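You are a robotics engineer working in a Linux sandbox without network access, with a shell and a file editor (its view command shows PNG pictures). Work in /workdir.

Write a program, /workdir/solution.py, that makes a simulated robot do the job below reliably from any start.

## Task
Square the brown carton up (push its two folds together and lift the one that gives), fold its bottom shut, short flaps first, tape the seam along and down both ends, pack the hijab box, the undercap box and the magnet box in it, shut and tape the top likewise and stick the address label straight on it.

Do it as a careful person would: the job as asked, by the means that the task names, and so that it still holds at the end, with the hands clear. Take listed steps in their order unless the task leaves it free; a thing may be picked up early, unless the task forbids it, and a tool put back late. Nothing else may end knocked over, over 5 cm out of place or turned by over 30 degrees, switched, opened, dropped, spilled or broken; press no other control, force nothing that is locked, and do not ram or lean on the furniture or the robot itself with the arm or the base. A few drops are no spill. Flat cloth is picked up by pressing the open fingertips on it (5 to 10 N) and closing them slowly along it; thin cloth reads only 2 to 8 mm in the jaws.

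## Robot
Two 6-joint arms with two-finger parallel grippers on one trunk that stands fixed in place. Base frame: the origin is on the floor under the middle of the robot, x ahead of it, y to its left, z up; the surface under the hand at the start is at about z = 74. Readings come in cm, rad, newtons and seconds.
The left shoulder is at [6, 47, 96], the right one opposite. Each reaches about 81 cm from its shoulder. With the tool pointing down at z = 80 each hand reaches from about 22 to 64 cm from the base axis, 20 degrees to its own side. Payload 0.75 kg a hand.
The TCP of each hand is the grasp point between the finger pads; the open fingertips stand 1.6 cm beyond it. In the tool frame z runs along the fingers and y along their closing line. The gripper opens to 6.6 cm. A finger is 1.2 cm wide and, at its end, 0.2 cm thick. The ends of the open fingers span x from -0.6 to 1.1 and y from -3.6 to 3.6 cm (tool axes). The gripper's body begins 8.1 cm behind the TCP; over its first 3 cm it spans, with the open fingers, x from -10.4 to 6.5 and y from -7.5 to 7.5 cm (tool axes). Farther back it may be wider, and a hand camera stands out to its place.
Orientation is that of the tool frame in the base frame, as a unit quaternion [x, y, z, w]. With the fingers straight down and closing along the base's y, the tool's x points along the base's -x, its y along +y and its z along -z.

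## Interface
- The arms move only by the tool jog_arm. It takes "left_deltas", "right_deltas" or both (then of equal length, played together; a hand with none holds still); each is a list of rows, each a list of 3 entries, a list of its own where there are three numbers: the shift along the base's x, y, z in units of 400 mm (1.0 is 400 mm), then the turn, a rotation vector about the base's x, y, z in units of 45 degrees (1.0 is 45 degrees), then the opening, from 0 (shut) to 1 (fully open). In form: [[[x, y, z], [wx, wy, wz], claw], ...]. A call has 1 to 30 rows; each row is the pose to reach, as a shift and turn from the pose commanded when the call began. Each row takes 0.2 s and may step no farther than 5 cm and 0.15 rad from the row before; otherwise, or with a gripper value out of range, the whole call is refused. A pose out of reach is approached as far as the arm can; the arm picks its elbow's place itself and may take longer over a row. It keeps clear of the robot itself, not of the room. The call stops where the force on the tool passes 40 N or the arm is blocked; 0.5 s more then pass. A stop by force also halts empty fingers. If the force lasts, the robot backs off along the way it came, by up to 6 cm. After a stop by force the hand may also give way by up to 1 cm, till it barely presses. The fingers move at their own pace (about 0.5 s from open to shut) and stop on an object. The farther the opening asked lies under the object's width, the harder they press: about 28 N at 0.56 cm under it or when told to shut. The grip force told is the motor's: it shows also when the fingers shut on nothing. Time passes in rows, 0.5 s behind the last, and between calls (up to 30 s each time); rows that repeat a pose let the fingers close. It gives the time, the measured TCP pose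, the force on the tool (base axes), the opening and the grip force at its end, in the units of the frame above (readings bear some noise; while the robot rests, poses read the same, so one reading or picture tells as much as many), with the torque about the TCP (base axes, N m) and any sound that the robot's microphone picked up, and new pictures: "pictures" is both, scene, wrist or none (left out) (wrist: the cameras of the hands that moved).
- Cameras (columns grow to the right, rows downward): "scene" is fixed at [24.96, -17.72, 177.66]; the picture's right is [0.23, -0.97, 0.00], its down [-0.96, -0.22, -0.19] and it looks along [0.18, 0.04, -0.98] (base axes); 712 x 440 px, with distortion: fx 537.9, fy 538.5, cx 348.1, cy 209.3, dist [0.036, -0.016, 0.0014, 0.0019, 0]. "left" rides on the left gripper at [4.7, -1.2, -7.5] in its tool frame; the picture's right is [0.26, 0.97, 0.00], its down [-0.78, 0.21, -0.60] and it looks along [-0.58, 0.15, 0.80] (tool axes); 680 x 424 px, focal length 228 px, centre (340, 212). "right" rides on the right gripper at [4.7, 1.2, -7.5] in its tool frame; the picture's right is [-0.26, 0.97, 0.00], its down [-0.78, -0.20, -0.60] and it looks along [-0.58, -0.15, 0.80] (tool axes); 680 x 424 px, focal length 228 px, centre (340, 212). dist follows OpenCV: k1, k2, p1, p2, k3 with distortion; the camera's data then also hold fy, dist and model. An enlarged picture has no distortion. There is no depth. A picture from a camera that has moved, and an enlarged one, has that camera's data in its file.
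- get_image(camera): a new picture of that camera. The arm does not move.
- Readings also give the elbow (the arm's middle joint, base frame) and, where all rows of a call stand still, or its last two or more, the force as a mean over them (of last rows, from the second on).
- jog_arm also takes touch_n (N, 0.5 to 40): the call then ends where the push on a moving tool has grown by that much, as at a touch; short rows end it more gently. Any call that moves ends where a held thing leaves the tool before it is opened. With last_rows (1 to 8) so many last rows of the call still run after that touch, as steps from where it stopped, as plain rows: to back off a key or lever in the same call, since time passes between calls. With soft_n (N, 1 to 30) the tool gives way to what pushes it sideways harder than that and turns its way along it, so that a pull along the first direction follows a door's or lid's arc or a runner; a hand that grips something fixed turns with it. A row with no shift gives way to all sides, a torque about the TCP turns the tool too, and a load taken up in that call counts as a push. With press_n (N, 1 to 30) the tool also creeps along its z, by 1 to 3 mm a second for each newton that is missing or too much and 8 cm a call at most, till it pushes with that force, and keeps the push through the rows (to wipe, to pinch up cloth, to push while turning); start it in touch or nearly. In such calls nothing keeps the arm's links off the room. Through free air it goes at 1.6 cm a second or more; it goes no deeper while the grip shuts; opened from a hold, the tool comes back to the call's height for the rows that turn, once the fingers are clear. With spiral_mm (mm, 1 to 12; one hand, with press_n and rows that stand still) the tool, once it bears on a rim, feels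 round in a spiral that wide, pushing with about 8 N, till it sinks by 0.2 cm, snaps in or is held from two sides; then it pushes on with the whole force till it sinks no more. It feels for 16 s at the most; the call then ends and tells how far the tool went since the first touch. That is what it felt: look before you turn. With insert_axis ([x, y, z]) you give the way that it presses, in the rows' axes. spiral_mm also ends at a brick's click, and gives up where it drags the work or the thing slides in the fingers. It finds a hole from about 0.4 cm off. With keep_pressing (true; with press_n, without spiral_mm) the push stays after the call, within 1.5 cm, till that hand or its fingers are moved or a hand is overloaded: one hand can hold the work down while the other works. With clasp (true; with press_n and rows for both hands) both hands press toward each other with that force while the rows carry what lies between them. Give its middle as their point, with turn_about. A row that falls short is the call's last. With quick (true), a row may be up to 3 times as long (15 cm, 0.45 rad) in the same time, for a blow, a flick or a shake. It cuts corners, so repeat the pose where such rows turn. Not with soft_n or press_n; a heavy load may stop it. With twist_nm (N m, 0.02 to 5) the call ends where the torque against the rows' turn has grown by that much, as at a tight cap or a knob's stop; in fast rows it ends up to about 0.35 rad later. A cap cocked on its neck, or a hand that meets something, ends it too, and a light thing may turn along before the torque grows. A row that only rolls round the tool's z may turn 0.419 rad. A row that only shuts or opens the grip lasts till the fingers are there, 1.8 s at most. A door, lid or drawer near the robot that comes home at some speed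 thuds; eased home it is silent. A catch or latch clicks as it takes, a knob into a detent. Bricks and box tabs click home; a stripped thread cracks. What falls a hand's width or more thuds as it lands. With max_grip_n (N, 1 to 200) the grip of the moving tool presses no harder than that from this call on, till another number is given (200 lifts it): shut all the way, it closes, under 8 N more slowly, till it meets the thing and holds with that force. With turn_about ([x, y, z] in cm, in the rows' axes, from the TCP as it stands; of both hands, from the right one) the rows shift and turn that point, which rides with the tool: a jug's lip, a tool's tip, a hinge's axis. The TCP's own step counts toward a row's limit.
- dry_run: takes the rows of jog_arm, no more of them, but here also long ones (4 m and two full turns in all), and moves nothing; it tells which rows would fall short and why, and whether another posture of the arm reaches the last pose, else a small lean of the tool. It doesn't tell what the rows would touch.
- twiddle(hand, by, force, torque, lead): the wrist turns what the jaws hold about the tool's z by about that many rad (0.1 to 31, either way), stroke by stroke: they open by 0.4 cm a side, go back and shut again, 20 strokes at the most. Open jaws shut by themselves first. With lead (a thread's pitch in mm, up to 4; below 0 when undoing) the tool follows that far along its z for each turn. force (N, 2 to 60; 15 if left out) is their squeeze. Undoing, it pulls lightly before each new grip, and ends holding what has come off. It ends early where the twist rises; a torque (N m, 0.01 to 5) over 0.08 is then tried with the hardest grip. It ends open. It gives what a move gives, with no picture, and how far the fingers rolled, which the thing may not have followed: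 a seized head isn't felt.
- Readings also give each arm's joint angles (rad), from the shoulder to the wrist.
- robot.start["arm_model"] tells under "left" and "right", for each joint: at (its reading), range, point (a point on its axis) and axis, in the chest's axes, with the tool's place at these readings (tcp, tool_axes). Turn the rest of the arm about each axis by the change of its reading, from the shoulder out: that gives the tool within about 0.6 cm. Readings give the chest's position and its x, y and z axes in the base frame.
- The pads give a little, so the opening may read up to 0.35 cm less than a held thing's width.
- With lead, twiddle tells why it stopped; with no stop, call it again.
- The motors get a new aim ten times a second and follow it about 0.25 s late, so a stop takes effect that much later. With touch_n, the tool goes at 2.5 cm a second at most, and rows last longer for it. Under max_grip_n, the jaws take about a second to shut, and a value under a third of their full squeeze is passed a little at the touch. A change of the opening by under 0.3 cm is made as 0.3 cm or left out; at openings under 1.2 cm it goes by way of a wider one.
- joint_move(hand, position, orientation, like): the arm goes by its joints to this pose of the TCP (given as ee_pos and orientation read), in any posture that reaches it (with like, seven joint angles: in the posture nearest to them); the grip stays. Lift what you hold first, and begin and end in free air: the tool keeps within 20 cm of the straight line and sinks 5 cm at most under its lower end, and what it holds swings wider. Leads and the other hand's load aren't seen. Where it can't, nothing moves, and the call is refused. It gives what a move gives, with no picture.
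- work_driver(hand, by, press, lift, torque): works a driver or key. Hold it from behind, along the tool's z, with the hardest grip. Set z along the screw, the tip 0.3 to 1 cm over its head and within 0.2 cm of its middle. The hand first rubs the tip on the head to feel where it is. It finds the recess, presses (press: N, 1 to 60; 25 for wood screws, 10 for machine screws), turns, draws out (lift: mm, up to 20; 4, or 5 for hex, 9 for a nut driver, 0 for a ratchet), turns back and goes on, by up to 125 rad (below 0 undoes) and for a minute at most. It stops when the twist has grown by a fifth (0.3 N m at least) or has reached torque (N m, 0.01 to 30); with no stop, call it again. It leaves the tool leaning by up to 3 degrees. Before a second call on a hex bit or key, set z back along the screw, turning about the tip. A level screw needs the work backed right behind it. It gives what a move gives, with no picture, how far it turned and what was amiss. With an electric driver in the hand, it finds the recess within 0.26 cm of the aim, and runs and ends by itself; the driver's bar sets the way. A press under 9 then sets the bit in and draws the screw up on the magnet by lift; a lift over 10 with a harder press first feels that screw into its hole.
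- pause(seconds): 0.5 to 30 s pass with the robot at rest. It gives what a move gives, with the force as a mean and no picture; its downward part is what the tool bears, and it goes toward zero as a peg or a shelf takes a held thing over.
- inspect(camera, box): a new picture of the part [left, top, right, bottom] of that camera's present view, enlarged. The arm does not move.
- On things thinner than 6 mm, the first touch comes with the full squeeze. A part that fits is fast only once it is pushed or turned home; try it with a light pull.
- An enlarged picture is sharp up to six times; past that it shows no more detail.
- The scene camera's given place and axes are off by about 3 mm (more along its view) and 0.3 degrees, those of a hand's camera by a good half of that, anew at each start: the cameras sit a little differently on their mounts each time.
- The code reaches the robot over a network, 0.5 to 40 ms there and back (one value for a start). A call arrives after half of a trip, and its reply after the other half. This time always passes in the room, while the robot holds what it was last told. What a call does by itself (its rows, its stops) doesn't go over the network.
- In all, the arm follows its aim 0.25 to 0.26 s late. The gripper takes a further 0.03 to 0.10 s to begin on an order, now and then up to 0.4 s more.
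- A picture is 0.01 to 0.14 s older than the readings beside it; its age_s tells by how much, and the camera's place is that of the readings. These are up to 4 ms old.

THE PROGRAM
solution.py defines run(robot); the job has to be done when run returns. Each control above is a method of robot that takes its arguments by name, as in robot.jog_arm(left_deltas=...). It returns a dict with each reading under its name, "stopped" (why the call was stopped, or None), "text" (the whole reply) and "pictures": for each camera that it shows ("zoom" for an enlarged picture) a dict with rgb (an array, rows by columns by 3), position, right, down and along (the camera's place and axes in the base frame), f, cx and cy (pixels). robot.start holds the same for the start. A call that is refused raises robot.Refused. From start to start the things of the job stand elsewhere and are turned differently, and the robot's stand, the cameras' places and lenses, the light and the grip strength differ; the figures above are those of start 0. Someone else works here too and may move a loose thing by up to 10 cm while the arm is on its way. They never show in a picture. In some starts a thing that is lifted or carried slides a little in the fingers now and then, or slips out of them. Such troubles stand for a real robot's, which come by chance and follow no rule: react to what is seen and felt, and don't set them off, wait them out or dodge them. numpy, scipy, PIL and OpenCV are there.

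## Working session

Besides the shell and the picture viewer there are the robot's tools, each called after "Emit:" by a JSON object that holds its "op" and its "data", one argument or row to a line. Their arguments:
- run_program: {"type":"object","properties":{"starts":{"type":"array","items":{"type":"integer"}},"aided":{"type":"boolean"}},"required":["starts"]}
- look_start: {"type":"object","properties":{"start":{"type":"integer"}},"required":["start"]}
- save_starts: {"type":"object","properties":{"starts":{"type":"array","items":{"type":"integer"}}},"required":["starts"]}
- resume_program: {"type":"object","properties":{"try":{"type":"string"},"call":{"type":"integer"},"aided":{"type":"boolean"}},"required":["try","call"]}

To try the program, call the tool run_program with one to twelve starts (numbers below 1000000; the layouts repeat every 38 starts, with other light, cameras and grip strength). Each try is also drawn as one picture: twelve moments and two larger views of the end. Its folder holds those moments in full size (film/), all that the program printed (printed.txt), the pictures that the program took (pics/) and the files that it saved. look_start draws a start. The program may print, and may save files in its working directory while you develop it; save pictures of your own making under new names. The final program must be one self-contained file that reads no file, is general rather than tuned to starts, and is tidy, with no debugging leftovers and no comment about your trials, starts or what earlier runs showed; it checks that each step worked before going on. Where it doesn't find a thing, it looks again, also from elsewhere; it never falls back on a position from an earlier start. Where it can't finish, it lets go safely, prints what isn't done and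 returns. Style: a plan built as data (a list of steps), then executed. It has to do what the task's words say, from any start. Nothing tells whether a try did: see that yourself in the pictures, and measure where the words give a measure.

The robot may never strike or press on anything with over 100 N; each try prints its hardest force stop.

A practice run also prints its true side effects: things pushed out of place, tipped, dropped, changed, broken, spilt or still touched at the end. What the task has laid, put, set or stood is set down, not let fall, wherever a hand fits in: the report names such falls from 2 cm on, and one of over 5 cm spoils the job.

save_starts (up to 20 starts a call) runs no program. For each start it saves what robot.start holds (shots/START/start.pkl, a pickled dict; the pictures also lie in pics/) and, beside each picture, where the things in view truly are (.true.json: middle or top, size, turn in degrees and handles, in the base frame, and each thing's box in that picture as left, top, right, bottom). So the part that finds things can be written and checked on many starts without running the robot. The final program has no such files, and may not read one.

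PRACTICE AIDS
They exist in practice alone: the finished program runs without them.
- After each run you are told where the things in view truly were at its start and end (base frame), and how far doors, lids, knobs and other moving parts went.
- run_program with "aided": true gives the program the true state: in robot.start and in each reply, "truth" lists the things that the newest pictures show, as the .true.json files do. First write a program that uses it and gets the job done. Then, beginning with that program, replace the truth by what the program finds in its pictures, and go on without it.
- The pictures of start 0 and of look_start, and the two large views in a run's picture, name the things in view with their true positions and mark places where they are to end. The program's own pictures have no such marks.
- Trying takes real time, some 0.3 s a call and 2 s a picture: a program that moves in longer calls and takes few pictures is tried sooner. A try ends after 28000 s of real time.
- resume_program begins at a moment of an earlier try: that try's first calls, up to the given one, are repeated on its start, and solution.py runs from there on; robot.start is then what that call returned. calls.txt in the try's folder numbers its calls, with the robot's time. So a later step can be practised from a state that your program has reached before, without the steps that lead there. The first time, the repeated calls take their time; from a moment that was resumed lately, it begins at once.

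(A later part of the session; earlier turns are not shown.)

```bash
cd /workdir; wc -l src/*.py; ls; ls dev; cat build.py
```

```text
   118 src/10_geometry.py
   461 src/20_arms.py
   255 src/30_sight.py
   164 src/35_things.py
   292 src/40_job.py
   470 src/50_carton.py
   270 src/60_tape.py
   150 src/70_parking.py
   179 src/75_boxes.py
   125 src/80_label.py
    76 src/90_plan.py
  2560 total
build.py
dev
gl
lg
pics
runs
shots
solution.py
src
src_bak1
src_bak2
src_bak3
src_bak4
start0
v
__pycache__
crop.py
ed.py
fr.py
fr2.py
full.py
guns.json
harness.py
kin.py
layouts.py
lib0.py
lib1.py
load.py
mont.py
r1.py
r2.py
r3.py
r4.py
r5.py
r6.py
st.py
t1.py
t10.py
t11.py
t12.py
t13.py
t14.py
t15.py
t16.py
t17.py
t18.py
t19.py
t2.py
t20.py
t21.py
t22.py
t23.py
t24.py
t25.py
t26.py
t27.py
t28.py
t29.py
t3.py
t30.py
t31.py
t32.py
t4.py
t40.py
t41.py
t42.py
t43.py
t44.py
t45.py
t5.py
t50.py
t51.py
t52.py
t53.py
t54.py
t55.py
t56.py
t57.py
t58.py
t6.py
t7.py
t8.py
views.py
vis0.py
x_flap.py
x_gun.py
x_open.py
x_pack.py
x_tape.py
x_work.py
#!/usr/bin/env python3
"""build.py final | dev FILE"""
import sys,glob
src='\n\n'.join(open(f).read().rstrip('\n')+'\n' for f in sorted(glob.glob('/workdir/src/[0-9]*.py')))
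if sys.argv[1]=='dev':
    src+='\n\n'+open('/workdir/dev/harness.py').read()+'\n\n'+open(sys.argv[2]).read()
open('/workdir/solution.py','w').write(src); compile(src,'solution.py','exec'); print(len(src.split('\n')),'lines')
```

```bash
cd /workdir; cat src/10_geometry.py src/20_arms.py
```

```text
"""Makes up a carton, packs three boxes in it, tapes it shut and labels it.

The job is the list PLAN at the end of this file. Lengths are in cm, forces in newtons, and
angles in degrees except for joint angles. Everything is in the robot's base frame.
"""
import copy
import itertools
import math
from collections import namedtuple
from functools import partial

import cv2
import numpy as np
from scipy import ndimage, spatial
from scipy.spatial.transform import Rotation

# --------------------------------------------------------------------------------------------
# Geometry
# --------------------------------------------------------------------------------------------

X, Y, Z = np.eye(3)
ZERO = np.zeros(3)
TABLE = 74.0


class Trouble(Exception):
    """A step did not go as planned."""


def vec(*values):
    return np.array(values, float)


def norm(v):
    return float(np.linalg.norm(v))


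def unit(v):
    return np.asarray(v, float) / norm(v)


def sin_cos(degrees):
    return math.sin(math.radians(degrees)), math.cos(math.radians(degrees))


def heading(degrees):
    sin, cos = sin_cos(degrees)
    return vec(cos, sin, 0)


def bearing(v):
    return math.degrees(math.atan2(v[1], v[0]))


def wrap(angle, period=360):
    return (angle + period / 2) % period - period / 2


def matrix(rotation_vector):
    return Rotation.from_rotvec(rotation_vector).as_matrix()


def rotvec(R):
    return Rotation.from_matrix(R).as_rotvec()


def turn(axis, degrees):
    return matrix(unit(axis) * math.radians(degrees))


def lean(direction, tilt, roll=0):
    """Tool axes with the fingers tilted from straight down toward a level direction.

    Without roll the fingers close across that direction and the camera hangs below them.
    """
    sin, cos = sin_cos(tilt)
    z, y = sin * direction - cos * Z, np.cross(Z, direction)
    return np.column_stack([np.cross(y, z), y, z]) @ turn(Z, roll)


class Place(namedtuple('Place', 'x y yaw')):
    """Where a thing stands on the table. Its length lies along u, and n points across it."""

    @property
    def u(self):
        return heading(self.yaw)

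    @property
    def n(self):
        return heading(self.yaw + 90)

    @property
    def axes(self):
        return np.column_stack([self.u, self.n, Z])

    def at(self, along=0.0, across=0.0, up=0.0):
        return vec(self.x, self.y, TABLE) + self.axes @ (along, across, up)

    def world(self, points):
        return self.at() + np.asarray(points) @ self.axes.T

    def local(self, points):
        return (np.asarray(points) - self.at()) @ self.axes

    def shifted(self, along=0.0, across=0.0):
        return Place(*self.at(along, across)[:2], self.yaw)

    def both_ways(self):
        return [self, self._replace(yaw=wrap(self.yaw + 180))]

    def toward(self, other, share):
        return Place(*(a + (b - a) * share for a, b in zip(self, other)))

    def near(self, other, distance, angle, period=180):
        return (norm(self.at() - other.at()) <= distance
                and abs(wrap(self.yaw - other.yaw, period)) <= angle)


# --------------------------------------------------------------------------------------------
# The arms
# --------------------------------------------------------------------------------------------

TIP = 1.6
OPENING = 6.6
SHOULDER = {'left': vec(6, 47, 96), 'right': vec(6, -47, 96)}
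MIRROR = {'left': -1, 'right': 1}
UPPER_ARM, FOREARM, WRIST_TO_TCP = vec(6, 0, 30), 30.0, 20.0
ARM_LENGTH = norm(UPPER_ARM) + FOREARM
JOINT_LOW = vec(-3.05, -1.81, 0.035, -3.05, -1.83, -3.05)
JOINT_HIGH = vec(3.05, 1.22, 3.10, 3.05, 2.19, 3.05)
WRIST_BEND = 4
FOLDED, FOLDED_LOW = vec(0.1, -0.35, 2.0), vec(0.15, -0.1, 2.25)
RAISED = vec(-0.35, 1.3)

# The joints are soft: their stiffness (N cm/rad), how far friction and gravity leave them behind
# their command (rad), and how uncertain the torques are that follow from this (N cm).
STIFFNESS = vec(6000, 26500, 22700, 1200, 4000, 1000)
DRAG = vec(2.2, 10, 6, 3.5, 4, 3) / 1000
SAG = vec(0.5, -6, -3.5, 0, 0, 0) / 1000
TORQUE_NOISE = vec(15, 250, 140, 6, 15, 5)

# A pose of the TCP, the opening (0 to 1) and the force to exert there. None keeps what was.
Pose = namedtuple('Pose', 'p R grip push', defaults=(None,) * 4)


def tip_at(point, R, grip=None, push=None):
    return Pose(point - TIP * R[:, 2], R, grip, push)


def moved(pose, shift):
    return pose._replace(p=pose.p + shift)


def about_z(angle):
    sin, cos = math.sin(angle), math.cos(angle)
    return np.array([[cos, -sin, 0], [sin, cos, 0], [0, 0, 1]])


def about_y(angle):
    sin, cos = math.sin(angle), math.cos(angle)
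    return np.array([[cos, 0, sin], [0, 1, 0], [-sin, 0, cos]])


def chain(hand, q):
    """The TCP's pose at these joint angles, with each joint's axis and a point on it."""
    side, shoulder = MIRROR[hand], SHOULDER[hand]
    base = about_z(side * q[0])
    elbow = shoulder + base @ about_y(q[1]) @ UPPER_ARM
    forearm = base @ about_y(q[1] + q[2])
    wrist = elbow + FOREARM * forearm[:, 2]
    rolled = forearm @ about_z(side * q[3])
    R = rolled @ about_y(q[4]) @ about_z(side * q[5])
    axes = [side * Z, base[:, 1], base[:, 1], side * forearm[:, 2], rolled[:, 1], side * R[:, 2]]
    points = [shoulder, shoulder, elbow, wrist, wrist, wrist]
    return Pose(wrist + WRIST_TO_TCP * R[:, 2], R), np.array(axes), np.array(points)


def jacobian(hand, q, point=ZERO):
    """How a point of the tool (tool axes) moves and turns with the joints."""
    pose, axes, points = chain(hand, q)
    return np.vstack([np.cross(axes, pose.p + pose.R @ point - points).T, axes.T])


def slack(hand, pose):
    """How much farther the arm could stretch at this pose."""
    return ARM_LENGTH - norm(pose.p - WRIST_TO_TCP * pose.R[:, 2] - SHOULDER[hand])


def within_reach(hand, pose, spare):
    """The pose, drawn toward the shoulder if the arm could not stretch that much farther."""
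    inward = unit(SHOULDER[hand] - pose.p + WRIST_TO_TCP * pose.R[:, 2])
    return moved(pose, max(0.0, spare - slack(hand, pose)) * inward)


def postures(hand, pose):
    """The joint angles for a pose, with the wrist bent one way and the other."""
    wrist = pose.p - WRIST_TO_TCP * pose.R[:, 2] - SHOULDER[hand]
    upper, crook = norm(UPPER_ARM), math.atan2(UPPER_ARM[0], UPPER_ARM[2])
    swing, side = math.atan2(wrist[1], wrist[0]), MIRROR[hand]
    bend = math.acos(min(1.0, (wrist @ wrist - upper ** 2 - FOREARM ** 2) / (2 * upper * FOREARM)))
    lift = (math.atan2(norm(wrist[:2]), wrist[2]) - crook
            - math.atan2(FOREARM * math.sin(bend), upper + FOREARM * math.cos(bend)))
    M = (about_z(swing) @ about_y(lift + bend + crook)).T @ pose.R
    roll, spin = math.atan2(M[1, 2], M[0, 2]), math.atan2(M[2, 1], -M[2, 0])
    pitch = math.acos(min(1.0, max(-1.0, M[2, 2])))
    return [vec(side * swing, lift, bend + crook, side * wrap(roll + half, math.tau), sign * pitch,
                side * wrap(spin + half, math.tau)) for sign, half in ((1, 0), (-1, math.pi))]


def posture_near(hand, pose, near):
    options = postures(hand, pose)
    for q in options:
        q[3::2] = near[3::2] + wrap(q[3::2] - near[3::2], math.tau)
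    return min(options, key=lambda q: np.abs(q - near).sum())


def blend(a, b, share):
    R = matrix(share * rotvec(b.R @ a.R.T)) @ a.R
    push = None if a.push is None or b.push is None else a.push + share * (b.push - a.push)
    return Pose(a.p + share * (b.p - a.p), R, b.grip, push)


def steps_between(a, b, length, angle):
    return max(1, math.ceil(max(norm(b.p - a.p) / length, norm(rotvec(b.R @ a.R.T)) / angle) - 1e-6))


def best_posture(hand, path):
    """The posture to begin a path in, and how easily the arm follows it (over 0 if it can)."""
    poses = [path[0]]
    for a, b in zip(path, path[1:]):
        count = steps_between(a, b, 6, 0.2)
        poses += [blend(a, b, (i + 1) / count) for i in range(count)]
    reach = (min(slack(hand, pose) for pose in poses) - 3.5) / 10
    options = []
    for first in postures(hand, path[0]):
        Q = np.array(list(itertools.accumulate(poses, lambda q, pose: posture_near(hand, pose, q),
                                               initial=first)))
        margin = min((Q - JOINT_LOW).min(), (JOINT_HIGH - Q).min(),
                     (Q[:, WRIST_BEND] * np.sign(first[WRIST_BEND])).min() - 0.1) - 0.08
        options.append((min(margin, 0.4) - 0.04 * np.abs(Q[:, 3]).mean(), margin, first))
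    _, margin, first = max(options, key=lambda option: option[0])
    return first, min(reach, margin)


class Arm:
    """One arm: where it is meant to be, what it is told, and where it is."""

    def __init__(self, hand, reading):
        self.hand, self.offsets = hand, np.zeros(6)
        self.empty()
        self.read(reading)
        self.restart(min(1.0, self.opening / OPENING))

    def empty(self):
        self.carry(TIP * Z, 0.0, ZERO, np.zeros((0, 3)))

    def carry(self, point, weight, centre, extent):
        """Notes the held thing: where it works, its weight and centre, and its outer points."""
        self.point, self.weight, self.centre, self.extent = point, weight, centre, extent

    def read(self, reading):
        self.reported = Pose(vec(*reading[self.hand + '_ee_pos']),
                             Rotation.from_quat(reading[self.hand + '_orientation']).as_matrix())
        self.motors = posture_near(self.hand, self.reported,
                                   np.delete(reading[self.hand + '_joint angles'], 2))
        self.opening = reading[self.hand + '_opening']

    @property
    def joints(self):
        return self.motors + self.offsets

    @property
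    def pose(self):
        return chain(self.hand, self.joints)[0]

    def restart(self, grip):
        """Takes the measured pose as the commanded one, as the robot does after a stop."""
        self.told, self.goal = self.reported, self.pose._replace(grip=grip, push=ZERO)
        self.q, self.drag, self.bias, self.trim = self.joints, np.zeros(6), SAG, np.zeros(6)

    def _holding_torque(self, q):
        return self.weight * jacobian(self.hand, q, self.centre)[2]

    def aim(self, goal):
        """The command that brings the soft arm to a goal and makes it push there."""
        q = posture_near(self.hand, goal, self.q)
        self.drag = np.clip(self.drag + (q - self.q) / 0.003, -1, 1)
        self.q, self.goal = q, goal
        torque = goal.push @ jacobian(self.hand, q, self.point)[:3] + self._holding_torque(q)
        lead = DRAG * (1 + self.weight / 12) * self.drag + self.bias + torque / STIFFNESS
        motors = chain(self.hand, q - self.offsets)[0]
        lead = self.trim + jacobian(self.hand, q - self.offsets) @ lead
        return within_reach(self.hand, Pose(motors.p + lead[:3], matrix(lead[3:]) @ motors.R, goal.grip), 2)

    def at(self, place, R, grip=None, push=None):
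        """The pose that puts the working point at a place."""
        return Pose(place - R @ self.point, R, grip, push)

    def place(self):
        """Where the working point is."""
        return self.pose.p + self.pose.R @ self.point

    def lag(self):
        """How far the working point is short of its goal."""
        return self.goal.p + self.goal.R @ self.point - self.place()

    def correct(self):
        """Takes up what the arm falls short by in free air."""
        shift = np.clip(self.goal.p - self.pose.p, -1.5, 1.5)
        twist = np.clip(rotvec(self.goal.R @ self.pose.R.T), -0.06, 0.06)
        self.trim = self.trim + 0.8 * np.r_[shift, twist]

    def nudge(self, shift):
        self.trim = self.trim + np.r_[shift, ZERO]

    def force(self, free=None):
        """The force on the working point, from how far the joints yield.

        free is a direction in which the force is known to be small.
        """
        q, told = self.joints, posture_near(self.hand, self.told, self.motors)
        yielded = self.motors - told + SAG + DRAG * self.drag
        torque = (STIFFNESS * yielded + self._holding_torque(q)) / TORQUE_NOISE
        lever = jacobian(self.hand, q, self.point)[:3].T / TORQUE_NOISE[:, None]
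        if free is not None:
            lever, torque = np.vstack([lever, free / 1.5]), np.r_[torque, 0]
        return np.linalg.lstsq(lever, torque, rcond=None)[0]

    def give(self, direction):
        """How far the working point yields to one newton."""
        lever = direction @ jacobian(self.hand, self.q, self.point)[:3]
        return float((lever ** 2 / STIFFNESS).sum())


def hand_points(grip):
    """Points on the outside of a hand (tool axes): fingers, rail, camera, bracket and wrist."""
    half = grip * OPENING / 2
    points = [(x * (0.6 + 0.34 * back), y * min(half + 0.2 + 0.5 * back, 6.5), TIP - back)
              for back in (0, 1.2, 2.5, 4, 6.5) for x in (-1, 0, 1) for y in (-1, 1)]
    points += [(x, y, z) for x in (-2, 2) for y in (-7.5, -4, 0, 4, 7.5) for z in (-8.1, -11.1)]
    points += [(x, y, z) for x in (-10.4, -7) for y in (-2.2, 2.2) for z in (-8.1, -12)]
    points += [(6.5, y, z) for y in (-2.5, 0, 2.5) for z in (-6.8, -9.5)]
    points += [(x, y, z) for x in (-3.5, 3.5) for y in (-3.5, 3.5) for z in (-15, -19, -23)]
    return np.array(points, float)


def outer_points(pose, extent=np.zeros((0, 3))):
    return pose.p + np.vstack([hand_points(pose.grip), extent]) @ pose.R.T


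def sweep(hand, start, end, lift):
    """Poses along a straight line of the joints, with the arm raised in between."""
    shares = np.linspace(0, 1, 8 + math.ceil(np.abs(end - start).sum() / 0.02))[:, None]
    line = start + shares * (end - start)
    line[:, 1:3] += lift * np.clip(5 * np.minimum(shares, 1 - shares), 0, 1) * (RAISED - line[:, 1:3])
    poses = [chain(hand, q)[0] for q in line]
    kept = poses[:1]
    for pose, following in zip(poses[1:], poses[2:]):
        if steps_between(kept[-1], following, 4.4, 0.135) > 1:
            kept.append(pose)
    return kept[1:] + poses[-1:]


def flipping_posture(arm, rolls):
    """Where an arm bends its wrist over. A heavy thing hangs straight down there, near the table."""
    side = np.sign(arm.q[WRIST_BEND])
    if arm.weight > 2:
        return np.r_[FOLDED_LOW, 0, 0.15 * side, 0]
    return np.r_[FOLDED, rolls[3], 0.3 * side, rolls[5]]


class Body:
    """Both arms, moved together."""

    def __init__(self, robot, room):
        self.robot, self.room = robot, room
        self.left, self.right = self.arms = Arm('left', robot.start), Arm('right', robot.start)
        self.heard = ''

    def _take(self, reading):
        self.heard += ''.join(line for line in reading['text'].splitlines() if line.startswith('heard'))
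        for arm in self.arms:
            arm.read(reading)

    def _jog(self, commands, options):
        rows = {arm.hand + '_deltas': [[((c.p - arm.told.p) / 40).tolist(),
                                        (rotvec(c.R @ arm.told.R.T) / (math.pi / 4)).tolist(),
                                        float(np.clip(c.grip, 0, 1))] for c in path]
                for arm, path in commands.items()}
        reading = self.robot.jog_arm(**rows, **options)
        self._take(reading)
        for arm, path in commands.items():
            arm.told = path[-1]
        if reading['stopped'] or 'out of reach' in reading['text']:
            for arm in self.arms if reading['stopped'] else commands:
                arm.restart(arm.goal.grip)
            return reading['stopped'] or 'a pose was out of reach'
        return None

    def move(self, waypoints, speed=4.0, spin=0.12, hold=0, may_stop=False, **options):
        """Follows straight lines through waypoints, each a pose for every arm that moves.

        speed and spin are cm and rad to a row. Tells whether the arms got to the end.
        """
        arms = list(waypoints[0])
        last, goals = {arm: arm.goal for arm in arms}, []
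        for waypoint in waypoints:
            full = {arm: Pose(*(old if new is None else new
                                for old, new in zip(last[arm], waypoint[arm]))) for arm in arms}
            count = max(max(steps_between(last[arm], full[arm], speed, spin),
                            math.ceil(norm(full[arm].push - last[arm].push) / 2.5)) for arm in arms)
            goals += [{arm: blend(last[arm], full[arm], (i + 1) / count) for arm in arms}
                      for i in range(count)]
            last = full
        goals += [last] * hold
        self.heard = ''
        while goals:
            commands = {arm: [arm.told] for arm in arms}
            while goals and len(commands[arms[0]]) < 26 and all(
                    norm(rotvec(goals[0][arm].R @ arm.told.R.T)) < 2.7 for arm in arms):
                aims = {arm: arm.aim(goal) for arm, goal in goals.pop(0).items()}
                count = max(steps_between(commands[arm][-1], aims[arm], 4.9, 0.148) for arm in arms)
                for arm, path in commands.items():
                    path += [blend(path[-1], aims[arm], (i + 1) / count) for i in range(count)]
            why = self._jog({arm: path[1:] for arm, path in commands.items()}, options)
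            if why and may_stop:
                return False
            if why:
                raise Trouble(f'the arm stopped ({why})')
        return True

    def go(self, arm, *poses, **options):
        return self.move([{arm: pose} for pose in poses], **options)

    def shift(self, arm, by, **options):
        return self.go(arm, Pose(arm.goal.p + by), **options)

    def wait(self, seconds):
        self._take(self.robot.pause(seconds=seconds))

    def settle(self, *arms, times=1):
        """Brings arms that are in free air onto their goals."""
        for _ in range(times):
            for arm in arms:
                arm.correct()
            self.move([{arm: Pose() for arm in arms}])
        for arm in arms:
            arm.correct()

    def touch_down(self, arms, depth, step):
        """Lowers the hands step by step, each until it bears on something."""
        for _ in range(round(depth / step)):
            free = [arm for arm in arms if arm.lag()[2] > -0.38]
            if free:
                self.move([{arm: Pose(arm.goal.p - step * Z) for arm in free}])

    def level(self, arm, tolerance=0.06):
        """Works the arm through its friction to just the height of its goal."""
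        for _ in range(8):
            short = arm.goal.p[2] - arm.pose.p[2]
            if abs(short) < tolerance:
                return
            change = np.r_[np.linalg.solve(jacobian(arm.hand, arm.q)[:3, :3], short * Z), ZERO]
            reverses = (change * arm.drag < 0) & (np.abs(change) > 0.001)
            arm.drag = np.where(reverses, np.sign(change) / 2, arm.drag)
            arm.bias = arm.bias + change
            self.go(arm, Pose())

    def flip_wrist(self, arm):
        """Bends a nearly straight wrist over to its other side, which jogging cannot do."""
        q = arm.q - arm.offsets
        q[WRIST_BEND] *= -1
        pose = chain(arm.hand, q)[0]
        reading = self.robot.joint_move(hand=arm.hand, position=pose.p.tolist(),
                                        orientation=Rotation.from_matrix(pose.R).as_quat().tolist(),
                                        like=np.insert(q, 2, 0).tolist())
        self._take(reading)
        arm.restart(arm.goal.grip)
        if reading['stopped']:
            raise Trouble(f"the arm stopped ({reading['stopped']})")
        arm.told = pose

    def _route(self, arm, end, grip):
        """The lowest sweep to a posture that keeps the hand and its load clear of the room."""
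        def clearance(pose):
            points = outer_points(pose._replace(grip=grip), arm.extent)
            return min(self.room.clearance(points), points[:, 2].min() - TABLE)

        wanted = np.clip(0.8 * min(clearance(arm.goal), clearance(chain(arm.hand, end)[0])), 1, 3)
        routes = []
        for lift in (0, 0.15, 0.3, 0.5, 0.8):
            poses = sweep(arm.hand, arm.q, end, lift)
            lacking = sum(max(0.0, wanted - clearance(pose)) for pose in poses)
            routes.append((lacking + lift, poses))
            if not lacking:
                break
        return [pose._replace(grip=grip, push=ZERO) for pose in min(routes, key=lambda r: r[0])[1]]

    def _sweep(self, ends, grips):
        routes = {arm: self._route(arm, end, grips[arm]) for arm, end in ends.items()}
        for arm in ends:
            arm.trim, arm.bias = np.zeros(6), SAG
        self.move([{arm: route[min(i, len(route) - 1)] for arm, route in routes.items()}
                   for i in range(max(map(len, routes.values())))], speed=4.5, spin=0.14)

    def travel(self, waypoints):
        """Swings the arms through free air to the first waypoint, in postures that suit them all."""
        ends, grips, folded = {}, {}, {}
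        for arm, first in waypoints[0].items():
            ends[arm], ease = best_posture(arm.hand, [waypoint[arm] for waypoint in waypoints])
            if ease < -0.2:
                raise Trouble(f'the {arm.hand} arm cannot reach that')
            grips[arm] = arm.goal.grip if first.grip is None else first.grip
            bend = arm.q[WRIST_BEND]
            if bend * ends[arm][WRIST_BEND] < 0:
                folded[arm] = flipping_posture(arm, ends[arm] if bend > 0 else arm.q)
        if folded:
            self._sweep(folded, grips)
        for arm in folded:
            self.flip_wrist(arm)
        self._sweep(ends, grips)
        for arm, end in ends.items():
            if np.abs(arm.joints - end).max() > 0.5:
                raise Trouble(f'the {arm.hand} arm took another posture')
            arm.correct()

    def reach(self, arm, *poses):
        self.travel([{arm: pose} for pose in poses])


Block = namedtuple('Block', 'place length width height')


def block_distance(block, points):
    local = block.place.local(points)
    beyond = np.stack([np.abs(local[..., 0]) - block.length / 2,
                       np.abs(local[..., 1]) - block.width / 2, local[..., 2] - block.height], -1)
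    return np.linalg.norm(np.maximum(beyond, 0), axis=-1) + np.minimum(beyond.max(axis=-1), 0)


class Room:
    """What stands in the hands' way: known things as blocks, and other clutter as maps."""

    CORNER, CELLS, CELL = vec(15, -85), (150, 300), 0.5
    LOW, TALL = 4.5, 30.0

    def __init__(self):
        self.blocks = {'platform': Block(Place(0, 0, 0), 42, 140, 10.5)}
        self.edge = 25.0
        self.clutter, self.free = {}, np.zeros(self.CELLS)

    def cells(self):
        index = np.moveaxis(np.indices(self.CELLS), 0, -1)
        return np.dstack([self.CORNER + self.CELL * index, np.full(self.CELLS, TABLE)])

    def chart(self, low, tall, free):
        """Takes the cells that hold low or tall clutter, and those that are free."""
        self.clutter = {height: self.CELL * ndimage.distance_transform_edt(~mask)
                        for height, mask in ((self.LOW, low), (self.TALL, tall)) if mask.any()}
        self.free = self.CELL * ndimage.distance_transform_edt(free)

    def _read(self, chart, points):
        index = np.moveaxis((points[..., :2] - self.CORNER) / self.CELL, -1, 0)
        return ndimage.map_coordinates(chart, index, order=1, mode='nearest')

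    def elbow_room(self, points):
        """How far points lie inside the free part of the table."""
        return self._read(self.free, points)

    def distances(self, points, without=()):
        """How far points are from everything on the table but the things named."""
        found = [np.hypot(self._read(chart, points), np.maximum(points[..., 2] - TABLE - height, 0))
                 for height, chart in self.clutter.items()]
        found += [block_distance(block, points) for name, block in self.blocks.items()
                  if name not in without]
        return np.min(found, axis=0)

    def clearance(self, points, without=()):
        return float(self.distances(points, without).min())
```

```bash
cd /workdir; cat src/30_sight.py src/35_things.py
```

```text
# --------------------------------------------------------------------------------------------
# Pictures
# --------------------------------------------------------------------------------------------

# A tint is (log red/green, log blue/green). Pictures are balanced to give wood and card this one.
WOOD_TINT = vec(0.20, -0.29)

# Hue is the bearing of the tint, depth its length, and light the log brightness over the wood's.
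# Pale colours burn out to white in a bright picture.
Colour = namedtuple('Colour', 'hue spread depth light pale', defaults=(False,))
WOOD = Colour(-55, 20, (0.17, 0.75), (-1.0, 0.5))
BARE_TABLE = Colour(-55, 17, (0.17, 0.56), (-0.75, 0.45))
PINK = Colour(0, 27, (0.11, 0.70), (-1.2, 1.0), pale=True)
GREEN = Colour(-118, 35, (0.09, 0.70), (-1.0, 0.8))
BLUE = Colour(122, 35, (0.15, 1.00), (-1.0, 0.8))
RED = Colour(-3, 22, (0.33, 2.50), (-0.9, 0.8))
DEEP_RED = Colour(-7, 18, (0.55, 2.50), (-2.4, 0.8))
GREY = Colour(0, 360, (-1.0, 0.19), (-3.0, 0.3))
WHITE = Colour(0, 360, (-1.0, 0.16), (0.27, 2.0))

EDGE_BINS = 16


def between(values, low, high, soft):
    """1 well inside the range, 0 well outside it, and a ramp of that width at its ends."""
    return np.clip(np.minimum(values - low, high - values) / soft + 0.5, 0, 1)


class View:
    """A picture together with its camera, whose given place is corrected by a shift and a twist."""

    def __init__(self, picture, shift=ZERO, twist=ZERO, balance=None):
        self.eye = vec(*picture['position']) + shift
        self.axes = np.array([picture[axis] for axis in ('right', 'down', 'along')]) @ matrix(twist).T
        self.focal = vec(picture['f'], picture.get('fy') or picture['f'])
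        self.centre = vec(picture['cx'], picture['cy'])
        self.lens = picture.get('dist')
        self.rgb = np.asarray(picture['rgb'])
        self.size = vec(*self.rgb.shape[1::-1])
        self.log = np.log(cv2.GaussianBlur(self.rgb.astype(np.float32), (0, 0), 0.8) + 4)
        tint = self.log[..., [0, 2]] - self.log[..., 1:2]
        light = self.log.mean(axis=2)
        self.balance = balance or self._wood(tint, light)
        tint = tint + (WOOD_TINT - self.balance[0]).astype(np.float32)
        self.hue = np.degrees(np.arctan2(tint[..., 1], tint[..., 0]))
        self.depth = np.hypot(tint[..., 0], tint[..., 1])
        self.light = light - self.balance[1]

    @staticmethod
    def _wood(tint, light):
        wood = (np.abs(tint - WOOD_TINT).max(axis=2) < 0.17) & (light > 4.2)
        if wood.mean() < 0.03:
            return WOOD_TINT, 4.9
        return np.median(tint[wood], axis=0), float(np.median(light[wood]))

    def seen_from(self, origin, axes):
        """The same view in other axes, which have that origin on the table under the robot."""
        view = copy.copy(self)
        view.eye, view.axes = (self.eye - origin) @ axes + TABLE * Z, self.axes @ axes
        return view

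    def project(self, points):
        seen = (np.asarray(points) - self.eye) @ self.axes.T
        depth = np.maximum(seen[..., 2], 1e-3)
        x, y = seen[..., 0] / depth, seen[..., 1] / depth
        if self.lens is not None:
            k1, k2, p1, p2, k3 = self.lens
            r2 = np.minimum(x * x + y * y, 1.5)
            gain = 1 + r2 * (k1 + r2 * (k2 + r2 * k3))
            x, y = (x * gain + 2 * p1 * x * y + p2 * (r2 + 2 * x * x),
                    y * gain + 2 * p2 * x * y + p1 * (r2 + 2 * y * y))
        return np.stack([x, y], axis=-1) * self.focal + self.centre

    def scale(self, point):
        """Pixels to the cm at a point."""
        return self.focal[0] / max((point - self.eye) @ self.axes[2], 3.0)

    def inside(self, pixels):
        return ((pixels >= 0) & (pixels <= self.size - 1)).all(axis=-1)

    def sample(self, image, points, outside=0.0):
        pixels = self.project(points)
        values = ndimage.map_coordinates(image, [pixels[..., 1], pixels[..., 0]], order=1)
        return np.where(self.inside(pixels), values, outside)

    def likeness(self, colour):
        """How well each pixel has that colour, from 0 to 1."""
        like = (between(wrap(self.hue - colour.hue), -colour.spread, colour.spread, 10)
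                * between(self.depth, *colour.depth, 0.05)
                * between(self.light, *colour.light, 0.12))
        if colour.pale:
            red, green, blue = np.moveaxis(np.exp(self.log) - 4, 2, 0)
            burnt = between(red, 247, 300, 6) * between(blue - green, -22, 30, 8)
            like = np.maximum(like, burnt)
        return like.astype(np.float32)

    def robot(self):
        """The dark grey pixels, which may be the robot hiding something."""
        return ((self.light < -0.4) & (self.depth < 0.2) | (self.light < -1.3)).astype(np.float32)

    def share(self, colour, points):
        """The share of these points that show that colour, of those that can be seen.

        Also gives the share that can be seen.
        """
        seen = self.sample(self.robot(), points, outside=1.0) < 0.3
        like = self.sample(self.likeness(colour), points) > 0.5
        return (like & seen).sum() / max(seen.sum(), 1), seen.mean()


def grid(along, across, up, step=0.5):
    """Points that fill a level rectangle."""
    a, b = np.meshgrid(*(np.linspace(low, high, 1 + max(1, round((high - low) / step)))
                         for low, high in (along, across)), indexing='ij')
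    return np.stack([a, b, np.full(a.shape, float(up))], axis=-1)


def plate(start, end, reach):
    """The four corners of a face that reaches out from the line between two points."""
    return np.array([start, end, np.add(end, reach), np.add(start, reach)], float)


def slab(along, across, up):
    return plate((along[0], across[0], up), (along[1], across[0], up), (across[1] - across[0]) * Y)


def sides(face, drop):
    return [plate(a, b, -drop * Z) for a, b in zip(face, np.roll(face, -1, axis=0))]


def cuboid(size, foot=0.0):
    length, width, height = size
    top = slab((-length / 2, length / 2), (-width / 2, width / 2), foot + height)
    return [top] + sides(top, height)


def ring(centre, radius):
    return np.array([centre + radius * heading(angle) for angle in range(0, 360, 15)])


def hidden(points, eye, faces):
    """Which points lie behind one of the four-cornered faces."""
    rays = eye - points
    rays = rays / np.linalg.norm(rays, axis=-1, keepdims=True)
    behind = np.zeros(points.shape[:-1], bool)
    for face in faces:
        if len(face) == 4:
            a, b = face[1] - face[0], face[3] - face[0]
            a, b, across = np.linalg.inv(np.column_stack([a, b, unit(np.cross(a, b))]))
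            way = (face[0] - points) @ across / (rays @ across + 1e-9)
            hit = points + way[..., None] * rays - face[0]
            behind |= (way > 0.5) & (np.abs(hit @ a - 0.5) < 0.5) & (np.abs(hit @ b - 0.5) < 0.5)
    return behind


def outline(faces, eye, count=320):
    """Points along the edges of the faces that the eye sees, and the edges' directions there."""
    edges = [(a, b) for face in faces for a, b in zip(face, np.roll(face, -1, axis=0))]
    edges = list({tuple(np.round(a + b, 1)): (a, b) for a, b in edges if norm(b - a) > 0}.values())
    step = sum(norm(b - a) for a, b in edges) / count
    points, directions = [], []
    for a, b in edges:
        number = max(1, round(norm(b - a) / step))
        points += [a + (b - a) * (i + 0.5) / number for i in range(number)]
        directions += [unit(b - a)] * number
    points, directions = np.array(points), np.array(directions)
    seen = ~hidden(points, eye, faces)
    return points[seen], directions[seen]


class Edges:
    """The edges in a view, sorted by direction, for fitting shapes to them.

    With a colour, only the rim of what has that colour counts.
    """

    def __init__(self, view, colour=None):
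        self.view = view
        image, level = (view.likeness(colour)[..., None], 0.05) if colour else (view.log, 0.012)
        gy, gx = (ndimage.gaussian_filter(image, (1, 1, 0), order=order)
                  for order in ((1, 0, 0), (0, 1, 0)))
        xx, xy, yy = (cv2.GaussianBlur((a * b).mean(axis=2), (0, 0), 1.0)
                      for a, b in ((gx, gx), (gx, gy), (gy, gy)))
        maps = []
        for index in range(EDGE_BINS):
            sin, cos = sin_cos(index * 180 / EDGE_BINS)
            along = np.maximum(cos * cos * xx + 2 * sin * cos * xy + sin * sin * yy, 0)
            strength = np.maximum(np.sqrt(np.maximum(xx + yy - along, 0)) - 2 * np.sqrt(along), 0)
            maps.append(strength / (strength + level))
        self.maps = {0: np.array(maps)}

    def _widened(self, pixels):
        if pixels not in self.maps:
            kernel = np.ones((2 * pixels + 1,) * 2, np.uint8)
            self.maps[pixels] = np.array([
                cv2.GaussianBlur(cv2.dilate(image, kernel), (0, 0), pixels / 2)
                for image in self.maps[0]])
        return self.maps[pixels]

    def _strengths(self, points, directions, shifts, slack):
        way = self.view.project(points + 0.1 * directions) - self.view.project(points)
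        bins = np.round(np.arctan2(way[:, 1], way[:, 0]) / np.pi * EDGE_BINS).astype(int)
        pixels = np.round(self.view.project(points + shifts[:, None])).astype(int)
        inside = self.view.inside(pixels)
        pixels[~inside] = 0
        return self._widened(slack)[bins % EDGE_BINS, pixels[..., 1], pixels[..., 0]] * inside

    def match(self, points, directions, shifts=ZERO[None], slack=0):
        """The mean edge strength along an outline, for each of its shifts."""
        return self._strengths(points, directions, shifts, slack).mean(axis=1)

    def score(self, faces, place, slack=1):
        points, directions = outline(faces, place.local(self.view.eye))
        return float(self.match(place.world(points), directions @ place.axes.T, slack=slack)[0])

    def evidence(self, faces, place):
        """The length of the edges that a shape explains, less that of those it claims in vain."""
        points, directions = outline(faces, place.local(self.view.eye), 1200)
        points, scale = place.world(points), self.view.scale(place.at())
        found = self._strengths(points, directions @ place.axes.T, ZERO[None], round(0.15 * scale))[0]
        pixels = self.view.project(points)
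        neighbours = spatial.cKDTree(pixels).query_ball_point(pixels, 0.5 * scale, return_length=True)
        return float(((found - 0.35) * self.view.inside(pixels) / neighbours).sum())

    def _search(self, faces, guess, reach, swing, step, keep):
        points, directions = outline(faces, guess.local(self.view.eye), 160 if keep > 1 else 400)
        turn_step = math.degrees(step / np.hypot(points[:, 0], points[:, 1]).max())
        offsets, turns = (np.arange(-round(span / each), round(span / each) + 1) * each
                          for span, each in ((reach, step), (swing, turn_step)))
        shifts = np.array([(a, b, 0) for a in offsets for b in offsets])
        slack = int(0.55 * step * self.view.scale(guess.at()))
        places = [guess._replace(yaw=guess.yaw + angle) for angle in turns]
        scores = np.array([self.match(p.world(points), directions @ p.axes.T, shifts, slack)
                           for p in places]).reshape(len(turns), len(offsets), len(offsets))
        peaks = np.argwhere(scores == ndimage.maximum_filter(scores, 3))
        peaks = sorted(map(tuple, peaks), key=lambda peak: -scores[peak])[:keep]
        return [Place(guess.x + offsets[a], guess.y + offsets[b], places[t].yaw)
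                for t, a, b in peaks], turn_step

    def fit(self, faces, guess, reach, swing):
        """The best place for a shape within reach of a guess, and how well it fits there."""
        first = max(0.4, reach / 22)
        places, first_turn = self._search(faces, guess, reach, swing, first, keep=6)
        found = []
        for place in places:
            step, turn_step = first, first_turn
            while step > 0.07:
                (place,), turn_step = self._search(faces, place, 1.2 * step,
                                                   1.2 * turn_step * (swing > 0), step / 2.5, 1)
                step /= 2.5
            found.append((self.score(faces, place), place))
        score, place = max(found)
        return place, score


# --------------------------------------------------------------------------------------------
# The things of the job
# --------------------------------------------------------------------------------------------

Box = namedtuple('Box', 'name size colour')
HIJAB = Box('hijab box', (13.5, 5.5, 3.8), PINK)
UNDERCAP = Box('undercap box', (10.0, 5.0, 3.4), GREEN)
MAGNET = Box('magnet box', (6.5, 4.5, 2.6), BLUE)
BOXES = (HIJAB, UNDERCAP, MAGNET)

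LABEL_SIZE = (11.4, 7.6)
FEEDER_HEIGHT = 7.5

# The carton's place is the middle of the wall that it lies on, or else of its footprint.
LENGTH, WIDTH, HEIGHT, FLAP = 22.0, 15.0, 10.1, 7.6
END, SIDE = 11.3, 7.7
TUBE = HEIGHT / 2 + FLAP
BANDS = ((-TUBE, -HEIGHT / 2), (-HEIGHT / 2, HEIGHT / 2), (HEIGHT / 2, TUBE))

# The height of the long flaps' hinges as the carton stands on its open top flaps or on its bottom.
BOTTOM_UP, UPRIGHT = 17.65, 10.45

# How far each upper flap is folded in from upright, and how far the walls are out of square.
Flaps = namedtuple('Flaps', 'near right far left shear', defaults=(0,))
OPEN, SHORT_FOLDED = Flaps(0, 0, 0, 0), Flaps(0, 85, 0, 85)
AJAR, SHUT = Flaps(50, 85, 50, 85), Flaps(90, 90, 90, 90)

# The tape gun lies on its side, its length along u.
GUN_MIDDLE = 2.9
GUN_ROLL = vec(3.9, 0.7, 0)
GUN_ROLLER = vec(14.2, -5.0, GUN_MIDDLE)


def flat_carton():
    folds = (-LENGTH / 2, WIDTH - LENGTH / 2, LENGTH / 2 + WIDTH)
    return [slab(along, across, 0.9 + 0.2 * (along[0] > 0))
            for along in zip(folds, folds[1:]) for across in BANDS]


def lying_carton(angle):
    """The carton on a long wall, with its short walls raised by that angle."""
    sin, cos = sin_cos(angle)
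    side = (WIDTH + 0.2) * vec(cos, 0, sin)
    left, right = vec(0.1 - END, 0, 0.2), vec(END - 0.1, 0, 0.2)
    folds = (left, right, right + side, left + side, left)
    return [plate(a + low * Y, b + low * Y, (high - low) * Y)
            for a, b in zip(folds, folds[1:]) for low, high in BANDS]


def standing_carton(rim, flaps):
    sin, cos = sin_cos(flaps.shear)
    hinges = slab((-END, END), (-SIDE, SIDE), rim) @ np.array([X, vec(sin, cos, 0), Z])
    faces = sides(hinges, HEIGHT)
    if rim == BOTTOM_UP:
        faces += sides(hinges - HEIGHT * Z, FLAP)
    if flaps == SHUT:
        return faces + [hinges]
    for a, b, angle, drop in zip(hinges, np.roll(hinges, -1, axis=0), flaps, (0, 0.35, 0, 0.35)):
        (sin, cos), slot = sin_cos(angle), 0.5 * unit(b - a)
        if not drop or min(flaps.near, flaps.far) < 80:
            reach = FLAP * (sin * np.cross(Z, unit(b - a)) + cos * Z)
            faces.append(plate(a + slot - drop * Z, b - slot - drop * Z, reach))
    return faces


def lying_gun():
    """The outline of the gun's red parts, the handle and the hub."""
    handle = slab((-15.3, -2.3), (-2.9, -0.7), GUN_MIDDLE + 0.9)
    return [handle, ring(GUN_ROLL + (GUN_MIDDLE + 2.6) * Z, 3.6)]


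def label_face(up):
    length, width = LABEL_SIZE
    return [slab((-length / 2, length / 2), (-width / 2, width / 2), up)]


def blobs(view, colour, up, area, region=((20, 78), (-72, 55))):
    """The places of the largest patches of a colour at a height, of about that area or less."""
    points = grid(*region, TABLE + up)
    mask = ndimage.binary_closing(view.sample(view.likeness(colour), points) > 0.5, iterations=2)
    labels, count = ndimage.label(ndimage.binary_opening(mask, iterations=2))
    patches = [points[labels == index + 1][:, :2] for index in range(count)]
    patches = [p for p in patches if 0.25 * area < len(p) / 4 < 3.2 * area]
    return [Place(*p.mean(axis=0), bearing(np.linalg.eigh(np.cov(p.T))[1][:, 1]))
            for p in sorted(patches, key=len, reverse=True)[:4]]


def box_top(box, foot=0.0):
    length, width, height = box.size
    return grid((0.4 - length / 2, length / 2 - 0.4), (0.4 - width / 2, width / 2 - 0.4),
                foot + height, 0.3)


def fit_box(view, box, guess, reach, swing, foot=0.0):
    """The place of a box near a guess and how sure that is, or None if it is not there."""
    place, score = Edges(view, box.colour).fit(cuboid(box.size, foot), guess, reach, swing)
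    like, seen = view.share(box.colour, place.world(box_top(box, foot)))
    return (place, score * like) if like > 0.7 and seen > 0.25 and score > 0.25 else None


def spot_box(view, box):
    length, width, height = box.size
    fits = [fit_box(view, box, guess, 3, 90)
            for guess in blobs(view, box.colour, height, length * width, ((22, 70), (-45, 48)))]
    fits = [fit for fit in fits if fit]
    return max(fits, key=lambda fit: fit[1])[0] if fits else None


def fit_flat_carton(view, guess, reach, swing):
    place, score = Edges(view).fit(flat_carton(), guess, reach, swing)
    return place if score > 0.38 else None


def fit_lying_carton(view, guess, reach, angles):
    """The place of the lying carton and the angle of its short walls, or None."""
    edges, angle, place = Edges(view), angles[len(angles) // 2], guess
    for _ in range(3):
        place, _ = edges.fit(lying_carton(angle), place, reach, 3 * reach)
        options = [(place.shifted(share * WIDTH * (sin_cos(angle)[1] - sin_cos(other)[1])), other)
                   for other in angles for share in (0, 0.5, 1)]
        place, angle = max(options, key=lambda option: edges.evidence(lying_carton(option[1]), option[0]))
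        reach = 1
    return (place, angle) if edges.evidence(lying_carton(angle), place) > 18 else None


def fit_standing_carton(view, rim, guess, expected, reach):
    """The place of the standing carton and the angles of its flaps, or None."""
    edges = Edges(view)

    def merit(flaps, place):
        surprise = sum(min(abs(a - b) / 10, 4) for a, b in zip(flaps[:4], expected))
        return edges.evidence(standing_carton(rim, flaps), place) - surprise

    def fit(flaps, place, reach):
        place, _ = edges.fit(standing_carton(rim, flaps), place, reach, 3 * reach)
        return merit(flaps, place), place, flaps

    loose = rim == BOTTOM_UP and expected.left < 45
    _, place, flaps = max(fit(expected._replace(shear=shear), guess, reach)
                          for shear in ((-24, -16, -8, 0, 8, 16, 24) if loose else (0,)))
    for name in () if expected == SHUT else ('near', 'far', 'right', 'left'):
        options = [flaps] + [flaps._replace(**{name: angle}) for angle in range(-90, 91, 6)]
        flaps = max(options, key=lambda option: merit(option, place))
    evidence, place, flaps = fit(flaps, place, 1)
    return (place, flaps) if evidence > 26 else None


def fit_gun(view, guess, reach, swing):
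    place, score = Edges(view, RED).fit(lying_gun(), guess, reach, swing)
    return place if score > 0.38 else None


def spot_label(view):
    """The label on its dark feeder. u points from the label's free end into the feeder."""
    fits = []
    for guess in blobs(view, WHITE, FEEDER_HEIGHT, np.prod(LABEL_SIZE), ((42, 80), (-5, 45))):
        place, score = Edges(view, WHITE).fit(label_face(FEEDER_HEIGHT), guess, 3, 90)
        for end in place.both_ways():
            rim = np.vstack([grid((-2, 8), across, FEEDER_HEIGHT).reshape(-1, 3)
                             for across in ((-5.6, -4.6), (4.6, 5.6))])
            dark = (view.sample(view.likeness(GREY), end.world(rim)) > 0.5).mean()
            if score > 0.5 and dark > 0.6 and abs(end.yaw) < 90:
                fits.append((score * dark, end))
    return max(fits)[1] if fits else None
```

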